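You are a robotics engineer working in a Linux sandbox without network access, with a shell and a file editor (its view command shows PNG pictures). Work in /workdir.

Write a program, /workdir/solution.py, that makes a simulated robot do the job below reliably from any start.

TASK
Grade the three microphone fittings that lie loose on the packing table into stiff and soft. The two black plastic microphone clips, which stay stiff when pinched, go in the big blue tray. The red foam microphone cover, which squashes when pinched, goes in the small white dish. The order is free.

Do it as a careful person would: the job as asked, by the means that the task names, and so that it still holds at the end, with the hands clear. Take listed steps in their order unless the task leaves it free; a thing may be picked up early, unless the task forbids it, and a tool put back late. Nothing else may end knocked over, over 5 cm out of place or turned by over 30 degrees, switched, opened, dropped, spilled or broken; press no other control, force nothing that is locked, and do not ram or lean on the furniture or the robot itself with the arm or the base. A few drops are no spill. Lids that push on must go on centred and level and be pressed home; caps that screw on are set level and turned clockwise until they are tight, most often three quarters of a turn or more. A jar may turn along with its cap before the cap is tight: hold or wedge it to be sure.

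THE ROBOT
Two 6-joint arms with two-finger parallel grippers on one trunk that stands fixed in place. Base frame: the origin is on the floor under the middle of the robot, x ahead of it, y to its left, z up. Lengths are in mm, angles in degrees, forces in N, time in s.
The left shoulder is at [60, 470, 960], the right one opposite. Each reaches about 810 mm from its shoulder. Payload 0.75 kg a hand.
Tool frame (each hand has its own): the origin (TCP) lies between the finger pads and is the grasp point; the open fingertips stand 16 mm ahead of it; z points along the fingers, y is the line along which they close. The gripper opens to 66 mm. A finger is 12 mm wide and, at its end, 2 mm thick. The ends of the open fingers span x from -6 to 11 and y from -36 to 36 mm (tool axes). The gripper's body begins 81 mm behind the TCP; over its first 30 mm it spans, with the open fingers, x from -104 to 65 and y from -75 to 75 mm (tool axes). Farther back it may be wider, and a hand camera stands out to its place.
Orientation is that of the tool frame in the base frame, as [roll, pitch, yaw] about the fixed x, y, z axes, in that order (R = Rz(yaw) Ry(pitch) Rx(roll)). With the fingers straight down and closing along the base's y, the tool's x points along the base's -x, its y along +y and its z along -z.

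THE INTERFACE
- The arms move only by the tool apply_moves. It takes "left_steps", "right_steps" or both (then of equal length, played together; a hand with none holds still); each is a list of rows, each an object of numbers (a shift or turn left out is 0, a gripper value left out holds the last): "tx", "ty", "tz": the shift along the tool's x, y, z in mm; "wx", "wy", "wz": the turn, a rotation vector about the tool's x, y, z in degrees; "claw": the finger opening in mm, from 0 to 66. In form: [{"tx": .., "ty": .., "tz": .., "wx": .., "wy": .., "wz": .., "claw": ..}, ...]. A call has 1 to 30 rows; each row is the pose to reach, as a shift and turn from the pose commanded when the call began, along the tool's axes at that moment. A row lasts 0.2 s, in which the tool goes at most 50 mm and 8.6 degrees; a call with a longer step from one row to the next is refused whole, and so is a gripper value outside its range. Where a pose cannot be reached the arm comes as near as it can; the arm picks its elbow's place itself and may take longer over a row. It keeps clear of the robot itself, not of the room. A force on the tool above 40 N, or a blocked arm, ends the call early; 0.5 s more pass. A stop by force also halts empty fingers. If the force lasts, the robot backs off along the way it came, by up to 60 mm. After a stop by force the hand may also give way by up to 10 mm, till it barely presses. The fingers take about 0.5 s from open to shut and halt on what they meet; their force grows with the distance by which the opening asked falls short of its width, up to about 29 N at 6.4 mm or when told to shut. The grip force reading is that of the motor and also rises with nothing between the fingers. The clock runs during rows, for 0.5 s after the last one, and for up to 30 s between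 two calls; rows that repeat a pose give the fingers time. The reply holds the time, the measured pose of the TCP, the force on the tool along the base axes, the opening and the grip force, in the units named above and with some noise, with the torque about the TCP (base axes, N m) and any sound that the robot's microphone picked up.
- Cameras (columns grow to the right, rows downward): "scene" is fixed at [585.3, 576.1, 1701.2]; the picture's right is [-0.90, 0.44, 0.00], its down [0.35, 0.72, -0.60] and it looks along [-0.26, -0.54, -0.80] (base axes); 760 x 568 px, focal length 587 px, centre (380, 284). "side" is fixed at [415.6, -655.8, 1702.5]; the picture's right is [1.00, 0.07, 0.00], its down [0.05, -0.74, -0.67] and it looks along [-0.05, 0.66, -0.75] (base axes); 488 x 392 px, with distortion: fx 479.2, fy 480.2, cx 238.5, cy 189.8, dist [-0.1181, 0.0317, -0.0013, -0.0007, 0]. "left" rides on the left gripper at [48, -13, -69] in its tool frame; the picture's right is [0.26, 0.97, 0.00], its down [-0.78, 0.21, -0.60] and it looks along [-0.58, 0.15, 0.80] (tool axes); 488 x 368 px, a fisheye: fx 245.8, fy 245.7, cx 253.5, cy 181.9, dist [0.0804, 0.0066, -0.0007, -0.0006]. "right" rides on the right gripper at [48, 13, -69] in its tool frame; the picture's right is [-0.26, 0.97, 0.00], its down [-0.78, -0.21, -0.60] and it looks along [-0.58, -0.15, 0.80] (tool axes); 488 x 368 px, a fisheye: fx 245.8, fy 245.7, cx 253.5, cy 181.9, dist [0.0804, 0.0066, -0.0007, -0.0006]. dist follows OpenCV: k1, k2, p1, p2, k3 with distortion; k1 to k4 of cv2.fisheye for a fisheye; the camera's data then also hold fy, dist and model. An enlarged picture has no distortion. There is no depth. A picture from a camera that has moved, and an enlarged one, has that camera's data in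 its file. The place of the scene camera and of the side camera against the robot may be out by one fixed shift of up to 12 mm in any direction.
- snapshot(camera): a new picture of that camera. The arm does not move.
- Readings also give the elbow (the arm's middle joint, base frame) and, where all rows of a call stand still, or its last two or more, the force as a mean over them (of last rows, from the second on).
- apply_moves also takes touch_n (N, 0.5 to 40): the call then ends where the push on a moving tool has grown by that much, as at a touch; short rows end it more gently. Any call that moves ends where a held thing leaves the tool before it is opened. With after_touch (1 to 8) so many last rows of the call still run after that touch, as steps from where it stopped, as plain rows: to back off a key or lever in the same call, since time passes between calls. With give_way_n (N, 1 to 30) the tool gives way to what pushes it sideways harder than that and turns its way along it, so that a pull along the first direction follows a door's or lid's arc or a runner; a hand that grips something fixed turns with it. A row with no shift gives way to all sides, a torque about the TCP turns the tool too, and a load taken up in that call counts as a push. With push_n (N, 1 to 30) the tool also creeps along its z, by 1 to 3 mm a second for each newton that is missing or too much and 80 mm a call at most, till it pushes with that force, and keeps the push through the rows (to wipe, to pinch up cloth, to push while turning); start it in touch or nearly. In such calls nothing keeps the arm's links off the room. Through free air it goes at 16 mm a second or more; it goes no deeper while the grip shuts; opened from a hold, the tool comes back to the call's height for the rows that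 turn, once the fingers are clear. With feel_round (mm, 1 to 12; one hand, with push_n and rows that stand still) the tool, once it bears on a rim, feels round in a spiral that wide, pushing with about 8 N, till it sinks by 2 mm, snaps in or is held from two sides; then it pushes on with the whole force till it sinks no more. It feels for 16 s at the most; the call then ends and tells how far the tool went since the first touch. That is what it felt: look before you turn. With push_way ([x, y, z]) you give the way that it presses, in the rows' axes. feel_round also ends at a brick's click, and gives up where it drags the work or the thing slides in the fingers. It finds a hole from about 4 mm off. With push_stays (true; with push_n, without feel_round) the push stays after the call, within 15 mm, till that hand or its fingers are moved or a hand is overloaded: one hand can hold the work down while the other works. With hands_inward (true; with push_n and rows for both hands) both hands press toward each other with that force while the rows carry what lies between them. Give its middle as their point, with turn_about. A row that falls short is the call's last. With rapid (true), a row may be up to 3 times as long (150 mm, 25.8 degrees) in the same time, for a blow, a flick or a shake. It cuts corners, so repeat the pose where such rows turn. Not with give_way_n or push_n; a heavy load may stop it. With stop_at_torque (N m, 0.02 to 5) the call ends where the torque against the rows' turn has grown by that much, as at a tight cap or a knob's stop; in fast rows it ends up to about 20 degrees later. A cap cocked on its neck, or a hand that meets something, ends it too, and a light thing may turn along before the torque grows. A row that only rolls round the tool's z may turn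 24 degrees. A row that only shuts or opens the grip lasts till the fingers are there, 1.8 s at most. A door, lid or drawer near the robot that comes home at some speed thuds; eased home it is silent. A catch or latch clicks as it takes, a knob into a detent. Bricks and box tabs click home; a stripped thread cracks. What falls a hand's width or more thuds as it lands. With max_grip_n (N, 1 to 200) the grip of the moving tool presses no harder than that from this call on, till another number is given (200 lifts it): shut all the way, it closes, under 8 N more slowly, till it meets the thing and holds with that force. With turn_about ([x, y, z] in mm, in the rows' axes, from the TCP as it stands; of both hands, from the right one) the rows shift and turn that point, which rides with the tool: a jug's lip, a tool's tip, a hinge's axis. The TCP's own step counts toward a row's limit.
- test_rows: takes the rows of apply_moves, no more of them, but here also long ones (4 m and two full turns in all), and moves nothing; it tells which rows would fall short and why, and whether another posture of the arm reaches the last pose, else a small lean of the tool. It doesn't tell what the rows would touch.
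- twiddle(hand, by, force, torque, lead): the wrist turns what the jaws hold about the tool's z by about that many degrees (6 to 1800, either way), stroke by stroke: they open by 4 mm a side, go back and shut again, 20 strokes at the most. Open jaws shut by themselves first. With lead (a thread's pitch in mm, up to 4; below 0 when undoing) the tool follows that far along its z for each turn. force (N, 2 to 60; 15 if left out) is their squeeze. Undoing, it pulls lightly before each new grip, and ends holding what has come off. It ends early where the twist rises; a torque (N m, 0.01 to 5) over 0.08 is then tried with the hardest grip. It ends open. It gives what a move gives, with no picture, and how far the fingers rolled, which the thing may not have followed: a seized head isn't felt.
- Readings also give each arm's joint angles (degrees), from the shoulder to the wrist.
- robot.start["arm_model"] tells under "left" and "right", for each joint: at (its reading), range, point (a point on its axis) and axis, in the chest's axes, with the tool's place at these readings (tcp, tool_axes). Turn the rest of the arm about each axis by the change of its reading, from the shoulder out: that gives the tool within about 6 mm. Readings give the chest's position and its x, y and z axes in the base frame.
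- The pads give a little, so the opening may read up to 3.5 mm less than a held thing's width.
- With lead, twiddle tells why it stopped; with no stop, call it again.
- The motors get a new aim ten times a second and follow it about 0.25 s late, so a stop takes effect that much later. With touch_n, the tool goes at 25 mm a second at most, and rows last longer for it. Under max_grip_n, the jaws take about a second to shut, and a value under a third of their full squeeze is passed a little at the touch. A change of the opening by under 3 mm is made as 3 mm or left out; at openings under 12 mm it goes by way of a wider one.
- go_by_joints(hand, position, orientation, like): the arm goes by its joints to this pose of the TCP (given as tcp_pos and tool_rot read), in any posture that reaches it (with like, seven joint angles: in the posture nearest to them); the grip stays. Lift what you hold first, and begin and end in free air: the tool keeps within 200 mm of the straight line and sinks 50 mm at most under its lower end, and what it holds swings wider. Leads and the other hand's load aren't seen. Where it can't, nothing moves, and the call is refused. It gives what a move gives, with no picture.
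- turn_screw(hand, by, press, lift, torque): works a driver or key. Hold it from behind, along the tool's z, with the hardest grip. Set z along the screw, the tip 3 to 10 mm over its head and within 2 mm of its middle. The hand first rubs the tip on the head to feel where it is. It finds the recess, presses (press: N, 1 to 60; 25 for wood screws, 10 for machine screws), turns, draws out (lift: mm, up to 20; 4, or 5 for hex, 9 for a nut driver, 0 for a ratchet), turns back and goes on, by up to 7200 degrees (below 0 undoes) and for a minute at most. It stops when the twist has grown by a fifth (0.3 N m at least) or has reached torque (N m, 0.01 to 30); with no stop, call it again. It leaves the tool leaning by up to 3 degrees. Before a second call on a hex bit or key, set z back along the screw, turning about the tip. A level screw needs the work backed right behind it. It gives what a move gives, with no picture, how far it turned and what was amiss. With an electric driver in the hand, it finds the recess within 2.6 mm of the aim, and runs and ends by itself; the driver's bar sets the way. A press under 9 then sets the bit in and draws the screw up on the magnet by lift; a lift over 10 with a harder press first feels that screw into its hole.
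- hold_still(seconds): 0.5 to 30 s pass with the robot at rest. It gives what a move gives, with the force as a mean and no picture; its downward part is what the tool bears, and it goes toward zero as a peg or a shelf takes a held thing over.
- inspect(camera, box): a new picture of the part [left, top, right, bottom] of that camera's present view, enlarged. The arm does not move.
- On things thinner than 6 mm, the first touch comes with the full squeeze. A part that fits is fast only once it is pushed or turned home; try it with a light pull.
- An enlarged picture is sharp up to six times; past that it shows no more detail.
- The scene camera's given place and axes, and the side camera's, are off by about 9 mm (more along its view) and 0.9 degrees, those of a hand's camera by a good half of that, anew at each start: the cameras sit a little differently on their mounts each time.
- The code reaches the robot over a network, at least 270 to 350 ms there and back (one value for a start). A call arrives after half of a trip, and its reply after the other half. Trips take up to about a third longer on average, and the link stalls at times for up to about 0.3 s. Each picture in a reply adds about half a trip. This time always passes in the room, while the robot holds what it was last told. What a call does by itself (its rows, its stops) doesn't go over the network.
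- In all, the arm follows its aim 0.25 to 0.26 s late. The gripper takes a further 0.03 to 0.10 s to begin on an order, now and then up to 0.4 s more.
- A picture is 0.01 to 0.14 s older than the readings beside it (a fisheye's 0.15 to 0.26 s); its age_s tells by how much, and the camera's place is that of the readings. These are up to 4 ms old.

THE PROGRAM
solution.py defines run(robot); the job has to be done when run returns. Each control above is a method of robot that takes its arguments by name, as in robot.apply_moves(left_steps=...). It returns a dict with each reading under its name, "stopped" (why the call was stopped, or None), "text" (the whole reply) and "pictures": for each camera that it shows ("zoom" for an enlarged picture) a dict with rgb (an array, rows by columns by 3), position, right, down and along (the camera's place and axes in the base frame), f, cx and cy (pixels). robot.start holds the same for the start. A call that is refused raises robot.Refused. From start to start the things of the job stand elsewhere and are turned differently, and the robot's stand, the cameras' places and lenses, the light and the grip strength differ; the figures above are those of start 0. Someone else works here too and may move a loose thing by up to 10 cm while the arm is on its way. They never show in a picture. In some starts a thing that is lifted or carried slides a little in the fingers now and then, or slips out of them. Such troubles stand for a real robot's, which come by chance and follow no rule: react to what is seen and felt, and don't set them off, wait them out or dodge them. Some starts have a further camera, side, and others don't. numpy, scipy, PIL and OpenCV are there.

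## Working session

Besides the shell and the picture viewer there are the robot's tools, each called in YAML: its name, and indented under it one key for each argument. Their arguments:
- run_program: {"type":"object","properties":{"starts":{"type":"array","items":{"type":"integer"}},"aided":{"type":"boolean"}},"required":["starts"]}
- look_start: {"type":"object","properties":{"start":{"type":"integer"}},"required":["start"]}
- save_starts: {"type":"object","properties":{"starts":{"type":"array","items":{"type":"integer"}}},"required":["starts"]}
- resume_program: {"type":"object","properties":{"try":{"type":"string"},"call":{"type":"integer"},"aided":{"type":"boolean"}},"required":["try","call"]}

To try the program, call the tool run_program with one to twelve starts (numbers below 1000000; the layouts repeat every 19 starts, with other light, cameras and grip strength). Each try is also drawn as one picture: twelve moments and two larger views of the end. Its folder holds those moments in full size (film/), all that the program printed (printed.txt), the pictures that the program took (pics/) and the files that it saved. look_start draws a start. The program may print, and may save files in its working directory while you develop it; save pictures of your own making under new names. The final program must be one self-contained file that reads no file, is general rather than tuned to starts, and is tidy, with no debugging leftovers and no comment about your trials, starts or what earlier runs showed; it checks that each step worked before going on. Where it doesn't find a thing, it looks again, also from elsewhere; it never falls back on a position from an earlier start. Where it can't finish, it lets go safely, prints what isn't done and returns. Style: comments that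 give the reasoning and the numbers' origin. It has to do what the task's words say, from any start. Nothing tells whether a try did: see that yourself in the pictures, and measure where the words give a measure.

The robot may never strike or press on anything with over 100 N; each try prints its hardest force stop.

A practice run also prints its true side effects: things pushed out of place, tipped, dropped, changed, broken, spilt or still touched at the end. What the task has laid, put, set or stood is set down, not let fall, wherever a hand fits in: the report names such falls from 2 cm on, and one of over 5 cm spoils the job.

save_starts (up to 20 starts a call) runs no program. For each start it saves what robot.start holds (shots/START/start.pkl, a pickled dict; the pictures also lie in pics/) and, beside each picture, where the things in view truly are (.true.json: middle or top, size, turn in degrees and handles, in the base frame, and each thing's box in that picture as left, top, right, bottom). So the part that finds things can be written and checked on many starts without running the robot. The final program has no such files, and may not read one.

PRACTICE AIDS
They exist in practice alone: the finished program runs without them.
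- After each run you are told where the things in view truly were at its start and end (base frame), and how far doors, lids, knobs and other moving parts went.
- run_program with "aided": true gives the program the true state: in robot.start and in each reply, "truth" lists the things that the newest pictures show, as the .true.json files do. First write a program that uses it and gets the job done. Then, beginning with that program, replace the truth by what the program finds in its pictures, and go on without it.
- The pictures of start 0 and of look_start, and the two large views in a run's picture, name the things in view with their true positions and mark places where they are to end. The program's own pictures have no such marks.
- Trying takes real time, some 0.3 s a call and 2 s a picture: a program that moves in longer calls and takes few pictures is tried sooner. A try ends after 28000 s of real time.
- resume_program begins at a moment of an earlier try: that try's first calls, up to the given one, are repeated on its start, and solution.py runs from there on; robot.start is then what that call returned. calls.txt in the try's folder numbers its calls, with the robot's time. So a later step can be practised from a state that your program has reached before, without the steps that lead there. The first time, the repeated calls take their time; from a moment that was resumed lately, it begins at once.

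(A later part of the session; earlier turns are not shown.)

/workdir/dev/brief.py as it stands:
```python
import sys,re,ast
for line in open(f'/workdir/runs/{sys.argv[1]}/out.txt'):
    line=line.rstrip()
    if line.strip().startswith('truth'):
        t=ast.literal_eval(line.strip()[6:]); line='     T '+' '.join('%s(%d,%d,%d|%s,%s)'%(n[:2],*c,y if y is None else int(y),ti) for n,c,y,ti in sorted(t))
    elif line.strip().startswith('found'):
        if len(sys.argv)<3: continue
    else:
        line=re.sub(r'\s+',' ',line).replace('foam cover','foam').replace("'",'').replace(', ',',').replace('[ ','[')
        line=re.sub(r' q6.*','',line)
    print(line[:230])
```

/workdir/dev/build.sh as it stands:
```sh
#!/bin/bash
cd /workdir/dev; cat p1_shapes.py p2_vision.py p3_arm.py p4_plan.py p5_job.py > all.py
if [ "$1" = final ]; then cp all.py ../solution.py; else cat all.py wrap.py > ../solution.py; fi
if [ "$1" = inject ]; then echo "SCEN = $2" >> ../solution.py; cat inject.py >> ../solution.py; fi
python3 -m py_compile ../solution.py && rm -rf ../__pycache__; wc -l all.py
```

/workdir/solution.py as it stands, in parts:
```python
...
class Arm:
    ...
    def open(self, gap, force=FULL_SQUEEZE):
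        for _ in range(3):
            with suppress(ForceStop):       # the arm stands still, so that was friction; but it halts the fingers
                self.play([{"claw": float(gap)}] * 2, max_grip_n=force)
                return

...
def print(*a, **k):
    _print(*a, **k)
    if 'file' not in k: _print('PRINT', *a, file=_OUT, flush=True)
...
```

```bash
cd /workdir/dev; python3 brief.py 028_start30 v > /tmp/b30.txt; sed -n 150,330p /tmp/b30.txt | grep -v "^     found" | cut -c1-170
```

```text
 grasp [475 198 926 0 0 -33] roll 0 twist 0 room 12
 glide 75 [499 318 1016 2 5 -21] D 549 miss [-0.9 0.2 -6.7] 0.5deg F 22 gap 66.0
 glide 76 [475 198 1016 0 0 -33] D 556 miss [-1.4 2.9 0.8] 0.8deg F 22 gap 66.0
LOOK 14 call 77 err [-0. 3.5 -2.1] (539.8,-175.0,90,0.88,0.17) (477.7,311.8,92,0.59) [(clip,1,486.2,-8.0,-119,0.86),(foam,0,465.3,197.5,0,0.98),(clip,1,574.5,45.7,168,0.7
     T fo(460,198,895|None,None) mi(472,-7,876|150,90) mi(558,46,876|-102,90) ou(518,-174,885|89,0) pi(470,310,867|90,0)
 grasp [467 196 926 0 0 -34] roll 0 twist 0 room 12
 glide 78 [467 196 966 0 0 -34] D 532 miss [4.3 -2.4 -2.5] 0.2deg F 12 gap 66.0
LOOK 15 call 79 err [-0.4 3.5 -2.1] (539.8,-175.0,90,0.88,0.11) (477.7,311.8,92,0.59) [(clip,1,486.2,-8.0,-119,0.86),(foam,0,462.8,196.7,0,0.97),(clip,1,572.6,46.2,169,0.
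     T fo(460,198,895|None,None) mi(472,-7,876|150,90) mi(558,46,876|-102,90) ou(518,-174,885|89,0) pi(470,310,867|90,0)
 grasp [465 195 926 0 0 -34] roll 0 twist 0 room 12
 glide 80 [465 195 926 0 0 -34] D 516 miss [-0.2 -1. -2.4] 0.3deg F 12 gap 66.0
 call 81 ({claw: 0.0},{max_grip_n: 8.0}) gap 7.5 F 6.2 {}
PRINT The foam,60 mm wide,pinches to 8 mm: soft.
== bring_in call 81
== place call 81
 release [480 311 929 0 0 -21] (foam,0,477.7,311.8,14,0.0) tilt 0 room 48
 glide 82 [464 194 953 0 0 -34] D 525 miss [-2.1 0.7 -13.8] 1.5deg F 9 gap 5.9
 glide 83 [464 194 953 0 0 -34] D 525 miss [-0.7 0.2 -1.3] 0.2deg F 8 gap 5.9
 glide 84 [480 311 953 0 0 -21] D 491 miss [2.9 -2.3 4.5] 0.8deg F 20 gap 5.9
LOOK 16 call 85 err [-0.4 3.5 -2.1] (539.8,-175.0,90,0.88,0.13) (475.2,310.2,93,1.0) [(clip,1,486.2,-8.0,-119,0.86),(clip,1,572.6,46.2,169,0.7)]
     T fo(478,312,930|None,None) mi(472,-7,876|150,90) mi(558,46,876|-102,90) pi(470,310,867|90,0)
 release [477 309 929 0 0 -21] (foam,0,475.2,310.2,13,0.0) tilt 0 room 48
 glide 86 [477 309 953 0 0 -21] D 490 miss [0. 1.7 0.9] 0.6deg F 21 gap 5.9
== set_down call 86
 glide 87 [477 309 959 0 0 -21] D 492 miss [-2.6 1.2 -4.7] 0.5deg F 9 gap 5.9
 glide 88 [477 309 925 0 0 -21] D 479 miss [3.4 -2.2 20. ] 2.2deg F 8 gap 5.9
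 call 89 ({claw: 0.0},{max_grip_n: 3.0}) gap 8.1 F 4.8 {}
 glide 90 [477 309 925 0 0 -21] D 479 miss [0.2 -1.3 4.6] 0.6deg F 7 gap 8.1
 call 91 ({claw: 66.0},{max_grip_n: 200}) gap 66.0 F 0.1 {}
 glide 92 [477 308 987 0 0 -21] D 503 miss [-0.5 -0.1 -20. ] 2.6deg F 9 gap 66.0
 glide 93 [477 308 987 0 0 -21] D 503 miss [-0.6 0.2 0.2] 0.2deg F 8 gap 66.0
 call 94 ({claw: 66.0},{max_grip_n: 200}) gap 66.0 F 0.1 {}
== check_home call 95
 glide 96 [477 308 1017 0 0 -21] D 517 miss [0.2 0. -1.1] 0.2deg F 8 gap 66.0
 glide 97 [468 326 1119 1 2 -21] D 570 miss [-5.7 2.5 18.8] 2.5deg F 26 gap 66.0
LOOK 17 call 98 err [-0.4 3.5 -2.1] (539.8,-175.0,90,0.88,0.19) (484.8,314.7,92,0.98) [(clip,1,486.2,-8.0,-119,0.86),(clip,1,572.6,46.2,169,0.7),(foam,0,487.7,314.9,3,0.9
     T fo(474,311,898|None,None) mi(472,-7,876|150,90) mi(558,46,876|-102,90) ou(518,-174,885|89,0) pi(470,310,867|90,0)
== pick call 98
 grasp [477 3 891 -48 -19 -41] roll 30 twist 7 room 8
 glide 99 [451 68 990 -48 -19 -41] D 445 miss [-0.4 1.3 3.7] 0.3deg F 7 gap 66.0
 glide 100 [451 68 947 -48 -19 -41] D 433 miss [0.8 -0.6 0.5] 0.6deg F 8 gap 66.0
LOOK 18 call 101 err [0.8 3.5 -2.1] (539.8,-175.0,90,0.88,0.93) (484.8,314.7,92,0.98) [(clip,1,572.6,46.2,169,0.7),(foam,0,487.7,314.9,3,0.98),(clip,1,487.5,1.5,-116,0.8)
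     T fo(474,311,898|None,None) mi(472,-7,876|150,90) mi(558,46,876|-102,90) ou(518,-174,885|89,0) pi(470,310,867|90,0)
 grasp [476 9 892 -28 -35 -30] roll 9 twist 18 room 11
 glide 102 [452 68 990 -48 -19 -42] D 446 miss [-0.1 1.4 -28.8] 3.2deg F 10 gap 66.0
 glide 103 [452 68 990 -48 -19 -42] D 446 miss [-0.7 -0.7 -0.3] 0.3deg F 9 gap 66.0
 glide 104 [426 49 990 -28 -35 -30] D 450 miss [-0.7 0.3 0.5] 0.4deg F 10 gap 66.0
 glide 105 [426 49 956 -28 -35 -30] D 438 miss [0.8 -2.3 28.2] 2.6deg F 7 gap 66.0
 glide 106 [426 49 956 -28 -35 -30] D 438 miss [0.6 -0.2 -0.2] 0.3deg F 7 gap 66.0
LOOK 19 call 107 err [-1.2 3.4 -1.8] (530.7,-168.3,92,0.92,0.82) (484.8,314.7,92,0.98) [(clip,1,572.6,46.2,169,0.7),(foam,0,487.7,314.9,3,0.98),(clip,1,477.3,-3.1,-117,0.
     T fo(474,311,898|None,None) mi(472,-7,876|150,90) mi(558,46,876|-102,90) ou(518,-174,885|89,0) pi(470,310,867|90,0)
 grasp [468 7 891 -47 -20 -39] roll 30 twist 9 room 7
 glide 108 [427 49 990 -28 -35 -29] D 451 miss [-0.8 1.3 -29.1] 2.9deg F 10 gap 66.0
 glide 109 [427 49 990 -28 -35 -29] D 451 miss [-0.2 -0.3 -0.2] 0.3deg F 9 gap 66.0
 glide 110 [440 72 990 -47 -20 -39] D 433 miss [1.3 -1. 12.9] 1.8deg F 12 gap 66.0
 glide 111 [440 72 947 -47 -20 -39] D 420 miss [-1.6 0.2 17. ] 1.5deg F 6 gap 66.0
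 glide 112 [440 72 947 -47 -20 -39] D 420 miss [-0.3 0.7 -2.2] 0.2deg F 6 gap 66.0
LOOK 20 call 113 err [-1.8 1.6 -2.2] (544.5,-160.4,93,0.92,0.92) (484.8,314.7,92,0.98) [(clip,1,572.6,46.2,169,0.7),(foam,0,487.7,314.9,3,0.98),(clip,1,487.0,1.4,-116,0.7
     T fo(474,311,898|None,None) mi(472,-7,876|150,90) mi(558,46,876|-102,90) ou(518,-174,885|89,0) pi(470,310,867|90,0)
 grasp [477 12 891 -47 -21 -38] roll 30 twist 9 room 6
 glide 114 [464 40 916 -47 -21 -38] D 454 miss [-1.7 2.3 -4.5] 0.5deg F 15 gap 66.0
 call 115 ({claw: 55.0},{max_grip_n: 200}) gap 55.0 F 0.1 {}
LOOK 21 call 116 err [-2.4 1.9 -2. ] (541.7,-162.4,93,0.91,0.85) (484.8,314.7,92,0.98) [(clip,1,572.6,46.2,169,0.7),(foam,0,487.7,314.9,3,0.98),(clip,1,484.7,-0.3,-115,0.
     T fo(474,311,898|None,None) mi(472,-7,876|150,90) mi(558,46,876|-102,90) ou(518,-174,885|89,0) pi(470,310,867|90,0)
 grasp [475 10 891 -47 -22 -37] roll 30 twist 10 room 5
 glide 117 [475 10 891 -47 -22 -37] D 476 miss [0.5 -0.2 -0.1] 0.3deg F 16 gap 55.0
 call 118 ({claw: 0.0},{max_grip_n: 200}) gap 22.8 F 25.3 {}
 call 119 ({claw: 55.0},{max_grip_n: 200}) gap 54.9 F 0.0 {}
PRINT Trying again,as the pinch on the clip ended at 23 mm.
== recover call 119
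 glide 120 [476 9 951 -46 -22 -37] D 487 miss [-1.6 1. -28.7] 2.6deg F 9 gap 54.9
 glide 121 [476 9 951 -46 -22 -37] D 487 miss [0.5 0.7 1.3] 0.3deg F 9 gap 54.9
 call 122 ({claw: 66.0},{max_grip_n: 200}) gap 65.8 F 0.1 {}
 glide 123 [476 10 990 -46 -22 -37] D 498 miss [0. -0.1 -1.3] 0.1deg F 9 gap 65.8
 glide 124 [426 83 1067 -13 -12 -48] D 558 miss [-1.8 2.6 17.3] 2.3deg F 17 gap 65.8
LOOK 22 call 125 err [4.5 3.5 -2.3] (540.8,-193.7,93,0.92,0.73) (484.8,314.7,92,0.98) [(foam,0,487.7,314.9,3,0.98),(clip,1,566.9,49.8,170,0.94),(clip,1,500.4,-15.2,-57,0.
     T fo(474,311,898|None,None) mi(490,-15,876|-148,90) mi(558,46,876|-102,90) ou(519,-193,885|91,0) pi(470,310,867|90,0)
== pick call 125
 grasp [568 64 892 -44 1 -98] roll -6 twist -59 room 12
 glide 126 [570 127 990 -46 -1 -99] D 570 miss [-1. -0.7 6.9] 0.5deg F 27 gap 65.8
 glide 127 [570 127 956 -44 1 -98] D 570 miss [0.4 -1.3 4.2] 1.0deg F 4 gap 65.8
LOOK 23 call 128 err [-3.4 3.5 -2.3] (540.8,-193.7,93,0.92,0.83) (484.8,314.7,92,0.98) [(foam,0,487.7,314.9,3,0.98),(clip,1,500.4,-15.2,-57,0.94),(clip,1,568.5,47.1,168,0
     T fo(474,311,898|None,None) mi(490,-15,876|-148,90) mi(558,46,876|-102,90) ou(519,-193,885|91,0) pi(470,310,867|90,0)
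 grasp [570 61 892 -44 2 -99] roll -6 twist -60 room 12
 glide 129 [572 89 921 -47 0 -101] D 572 miss [-0.4 3.4 -4.8] 1.2deg F 26 gap 65.8
 call 130 ({claw: 55.0},{max_grip_n: 200}) gap 54.9 F 0.0 {}
LOOK 24 call 131 err [-4.6 3.5 -2.2] (540.8,-193.7,93,0.92,0.63) (484.8,314.7,92,0.98) [(foam,0,487.7,314.9,3,0.98),(clip,1,500.4,-15.2,-57,0.94),(clip,1,566.5,46.5,168,0
     T fo(474,311,898|None,None) mi(490,-15,876|-148,90) mi(558,46,876|-102,90) ou(519,-193,885|91,0) pi(470,310,867|90,0)
 grasp [568 60 892 -44 3 -99] roll -6 twist -61 room 12
 glide 132 [568 60 892 -44 3 -99] D 588 miss [1.5 -0.9 1.6] 0.5deg F 27 gap 54.9
 call 133 ({claw: 0.0},{max_grip_n: 200}) gap 39.5 F 25.3 {}
PRINT The clip,39 mm wide,pinches to 40 mm: stiff.
== bring_in call 133
== place call 133
 release [549 -91 906 -42 -31 -54] (clip,1,558.3,-104.1,-144,0.0) tilt 8 room 0
 glide 134 [570 58 973 -53 -5 -104] D 570 miss [-2.4 -1.4 -28. ] 2.8deg F 32 gap 39.5
 glide 135 [570 58 973 -53 -5 -104] D 570 miss [-0.7 0.6 -2.6] 0.5deg F 8 gap 39.5
 glide 136 [549 -91 973 -52 -39 -54] D 570 miss [-0.4 2.4 29.6] 2.0deg F 24 gap 39.4
 glide 137 [549 -91 973 -52 -39 -54] D 570 miss [1.8 -0.4 1.9] 0.6deg F 16 gap 39.5
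LOOK 25 call 138 err [-4.8 3.4 -2.9] (533.7,-188.0,94,1.0,0.36) (484.8,314.7,92,0.98) [(foam,0,487.7,314.9,3,0.98),(clip,1,500.4,-15.2,-57,0.94)]
     T fo(474,311,898|None,None) mi(490,-15,876|-148,90) mi(555,-113,964|115,91) ou(519,-193,885|91,0)
 release [536 -86 901 -39 -28 -54] (clip,1,545.2,-98.2,-144,0.0) tilt 4 room 1
 glide 139 [536 -86 973 -48 -36 -55] D 570 miss [2.7 -1.7 -20.8] 0.7deg F 23 gap 39.4
 glide 140 [536 -86 973 -48 -36 -55] D 570 miss [-0.6 0.7 -11.1] 1.4deg F 24 gap 39.4
== set_down call 140
 glide 141 [536 -86 931 -46 -34 -55] D 570 miss [-0.6 0.2 32. ] 2.0deg F 10 gap 39.4
 glide 142 [536 -86 931 -46 -34 -55] D 570 miss [-0.5 -1. 3.2] 0.3deg F 10 gap 39.4
 glide 143 [536 -86 897 -39 -28 -54] D 587 miss [-0. -3.4 14.8] 2.1deg F 28 gap 39.4
 call 144 ({claw: 0.0},{max_grip_n: 3.0}) gap 40.0 F 4.1 {}
 glide 145 [536 -86 897 -39 -28 -54] D 587 miss [-0.3 -3.8 14.3] 1.7deg F 15 gap 40.0
 glide 146 [536 -86 897 -39 -28 -54] D 587 miss [-0. -3.9 13.8] 1.8deg F 19 gap 40.0
 call 147 ({claw: 49.0},{max_grip_n: 200}) gap 48.5 F 0.0 {}
 glide 148 [536 -90 971 -49 -36 -56] D 571 miss [0.8 4.4 -57.3] 5.8deg F 30 gap 48.8
 glide 149 [536 -90 971 -49 -36 -56] D 571 miss [3.2 5.8 -25.2] 2.7deg F 9 gap 49.0
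 glide 150 [536 -90 971 -49 -36 -56] D 571 miss [2. 1.3 -1. ] 0.5deg F 9 gap 49.0
 call 151 ({claw: 66.0},{max_grip_n: 200}) gap 66.0 F 0.2 {}
== check_home call 151
 glide 152 [538 -89 1003 -51 -38 -55] D 571 miss [-0.2 -0.4 1.6] 0.5deg F 27 gap 66.0
 glide 153 [467 13 1055 -24 -21 -50] D 571 miss [-4.4 0.3 1.9] 0.5deg F 9 gap 66.0
LOOK 26 call 154 err [-3. 2.8 -1.6] (532.7,-186.9,95,0.97,0.78) (484.8,314.7,92,0.98) [(foam,0,487.7,314.9,3,0.98),(clip,1,500.4,-15.2,-57,0.94),(clip,1,551.0,-102.3,-150
     T fo(474,311,898|None,None) mi(490,-15,876|-148,90) mi(542,-100,879|-62,90) ou(523,-187,885|92,0) pi(470,310,867|90,0)
== pick call 154
 grasp [494 -14 891 -49 15 -134] roll -30 twist -86 room 6
 glide 155 [514 54 990 -53 12 -137] D 572 miss [0.5 0.8 25.7] 2.4deg F 27 gap 66.0
 glide 156 [514 54 990 -53 12 -137] D 572 miss [1.6 0.5 6.6] 0.7deg F 6 gap 66.0
 glide 157 [514 54 947 -50 14 -135] D 572 miss [0.9 0.7 -0.2] 0.3deg F 5 gap 66.0
LOOK 27 call 158 err [-5.2 2.1 -2. ] (543.3,-185.4,95,0.89,1.0) (484.8,314.7,92,0.98) [(foam,0,487.7,314.9,3,0.98),(clip,1,561.5,-100.8,-150,0.0),(clip,1,500.0,-15.1,-55,
     T fo(474,311,898|None,None) mi(490,-15,876|-148,90) mi(542,-100,879|-62,90) ou(523,-187,885|92,0) pi(470,310,867|90,0)
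 grasp [493 -14 891 -50 14 -133] roll -30 twist -85 room 6
 glide 159 [502 16 916 -52 13 -134] D 571 miss [-1.5 1.1 -2.9] 0.6deg F 8 gap 66.0
 call 160 ({claw: 55.0},{max_grip_n: 200}) gap 55.0 F 0.1 {}
LOOK 28 call 161 err [-5.9 1.8 -1.7] (539.7,-186.1,96,0.85,0.82) (484.8,314.7,92,0.98) [(foam,0,487.7,314.9,3,0.98),(clip,1,557.9,-101.5,-150,0.0),(clip,1,498.0,-14.3,-55
     T fo(474,311,898|None,None) mi(490,-15,876|-148,90) mi(542,-100,879|-62,90) ou(523,-187,885|92,0) pi(470,310,867|90,0)
 grasp [491 -13 891 -50 13 -133] roll -30 twist -84 room 7
 glide 162 [491 -13 891 -50 13 -133] D 581 miss [-0.3 0.6 -0.8] 0.2deg F 29 gap 55.0
 call 163 ({claw: 0.0},{max_grip_n: 200}) gap 41.1 F 22.4 {}
PRINT The clip,39 mm wide,pinches to 41 mm: stiff.
== bring_in call 163
== place call 163
 release [486 -122 900 -54 -10 -86] (clip,1,488.1,-121.4,6,0.0) tilt 12 room 6
 call 164 right_elbow: [-7.9,-479.9,1257.8]
left joints allow a turn about the tools z of: [50.0,-290.0]
chest position: [-0.1,0.0,960.1]
chest axes: [[1.0,0.0,0.0],[0.0,1.0,0.0],[0.0,0.0,1.0]]
stopped in row 5 (left hand): the held thing left the tool; the commanded pose is now the measured one gap 0.0 F 19.8 STOP stopped in row 5 (left hand): the held thing le
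PRINT Trying again,as the left hand was stopped in row 5 (left hand): the held thing left the tool; the commanded pose is now the measured one.
== recover call 164
 call 165 ({claw: 0.0},{max_grip_n: 200}) gap 0.0 F 19.2 {}
 glide 166 [489 -17 990 -59 9 -138] D 570 miss [-0.6 -1.1 -18.1] 1.8deg F 32 gap 0.0
 glide 167 [489 -17 990 -59 9 -138] D 570 miss [-0.7 -0.3 -1.3] 0.3deg F 15 gap 0.0
 call 168 ({claw: 66.0},{max_grip_n: 200}) gap 65.7 F 0.0 {}
 glide 169 [489 -16 1021 -61 8 -139] D 571 miss [-0.3 0.8 -4.7] 0.6deg F 11 gap 65.7
 glide 170 [436 63 1064 -15 -13 -49] D 568 miss [1.1 0.9 1.9] 0.8deg F 8 gap 65.7
LOOK 29 call 171 err [1.5 2.9 -1.4] (538.6,-192.2,95,0.93,0.75) (484.8,314.7,92,0.98) [(foam,0,487.7,314.9,3,0.98),(clip,1,556.8,-107.6,-150,0.0),(clip,0,486.5,-15.5,-43,
     T fo(474,311,898|None,None) mi(482,-15,876|-130,90) mi(542,-103,879|-62,90) ou(523,-191,885|92,0) pi(470,310,867|90,0)
== pick call 171
 grasp [478 -20 898 -46 11 -124] roll -21 twist -75 room 10
 glide 172 [494 45 990 -46 11 -124] D 567 miss [-2.7 1. 25. ] 1.9deg F 25 gap 65.7
 glide 173 [494 45 990 -46 11 -124] D 567 miss [-0.2 -1.3 0.8] 0.6deg F 26 gap 65.7
 glide 174 [494 45 958 -46 11 -124] D 559 miss [0.8 -0.4 4. ] 0.5deg F 6 gap 65.7
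LOOK 30 call 175 err [-4.8 1.9 -1.9] (543.9,-188.9,96,0.86,0.95) (484.8,314.7,92,0.98) [(foam,0,487.7,314.9,3,0.98),(clip,1,562.2,-104.3,-150,0.0),(clip,1,491.1,-16.0,-38
     T fo(474,311,898|None,None) mi(482,-15,876|-130,90) mi(542,-103,879|-62,90) ou(523,-191,885|92,0) pi(470,310,867|90,0)
```

```bash
cd /workdir/dev; ./build.sh final; wc -l ../solution.py; grep -n "INJECT\|truth\|open(\"\|out.txt\|imwrite" ../solution.py; python3 -c "import ast;ast.parse(open('/workdir/solution.py').read())"; cp ../solution.py final029.py; python3 -c "
for s in [969143, 557794, 32426, 883171, 490252, 815666, 991189, 263167, 682517, 685738, 990267, 777868]: print(s, s%19)"
```

```text
1304 all.py
1304 ../solution.py
969143 10
557794 11
32426 12
883171 13
490252 14
815666 15
991189 16
263167 17
682517 18
685738 9
990267 6
777868 8
```

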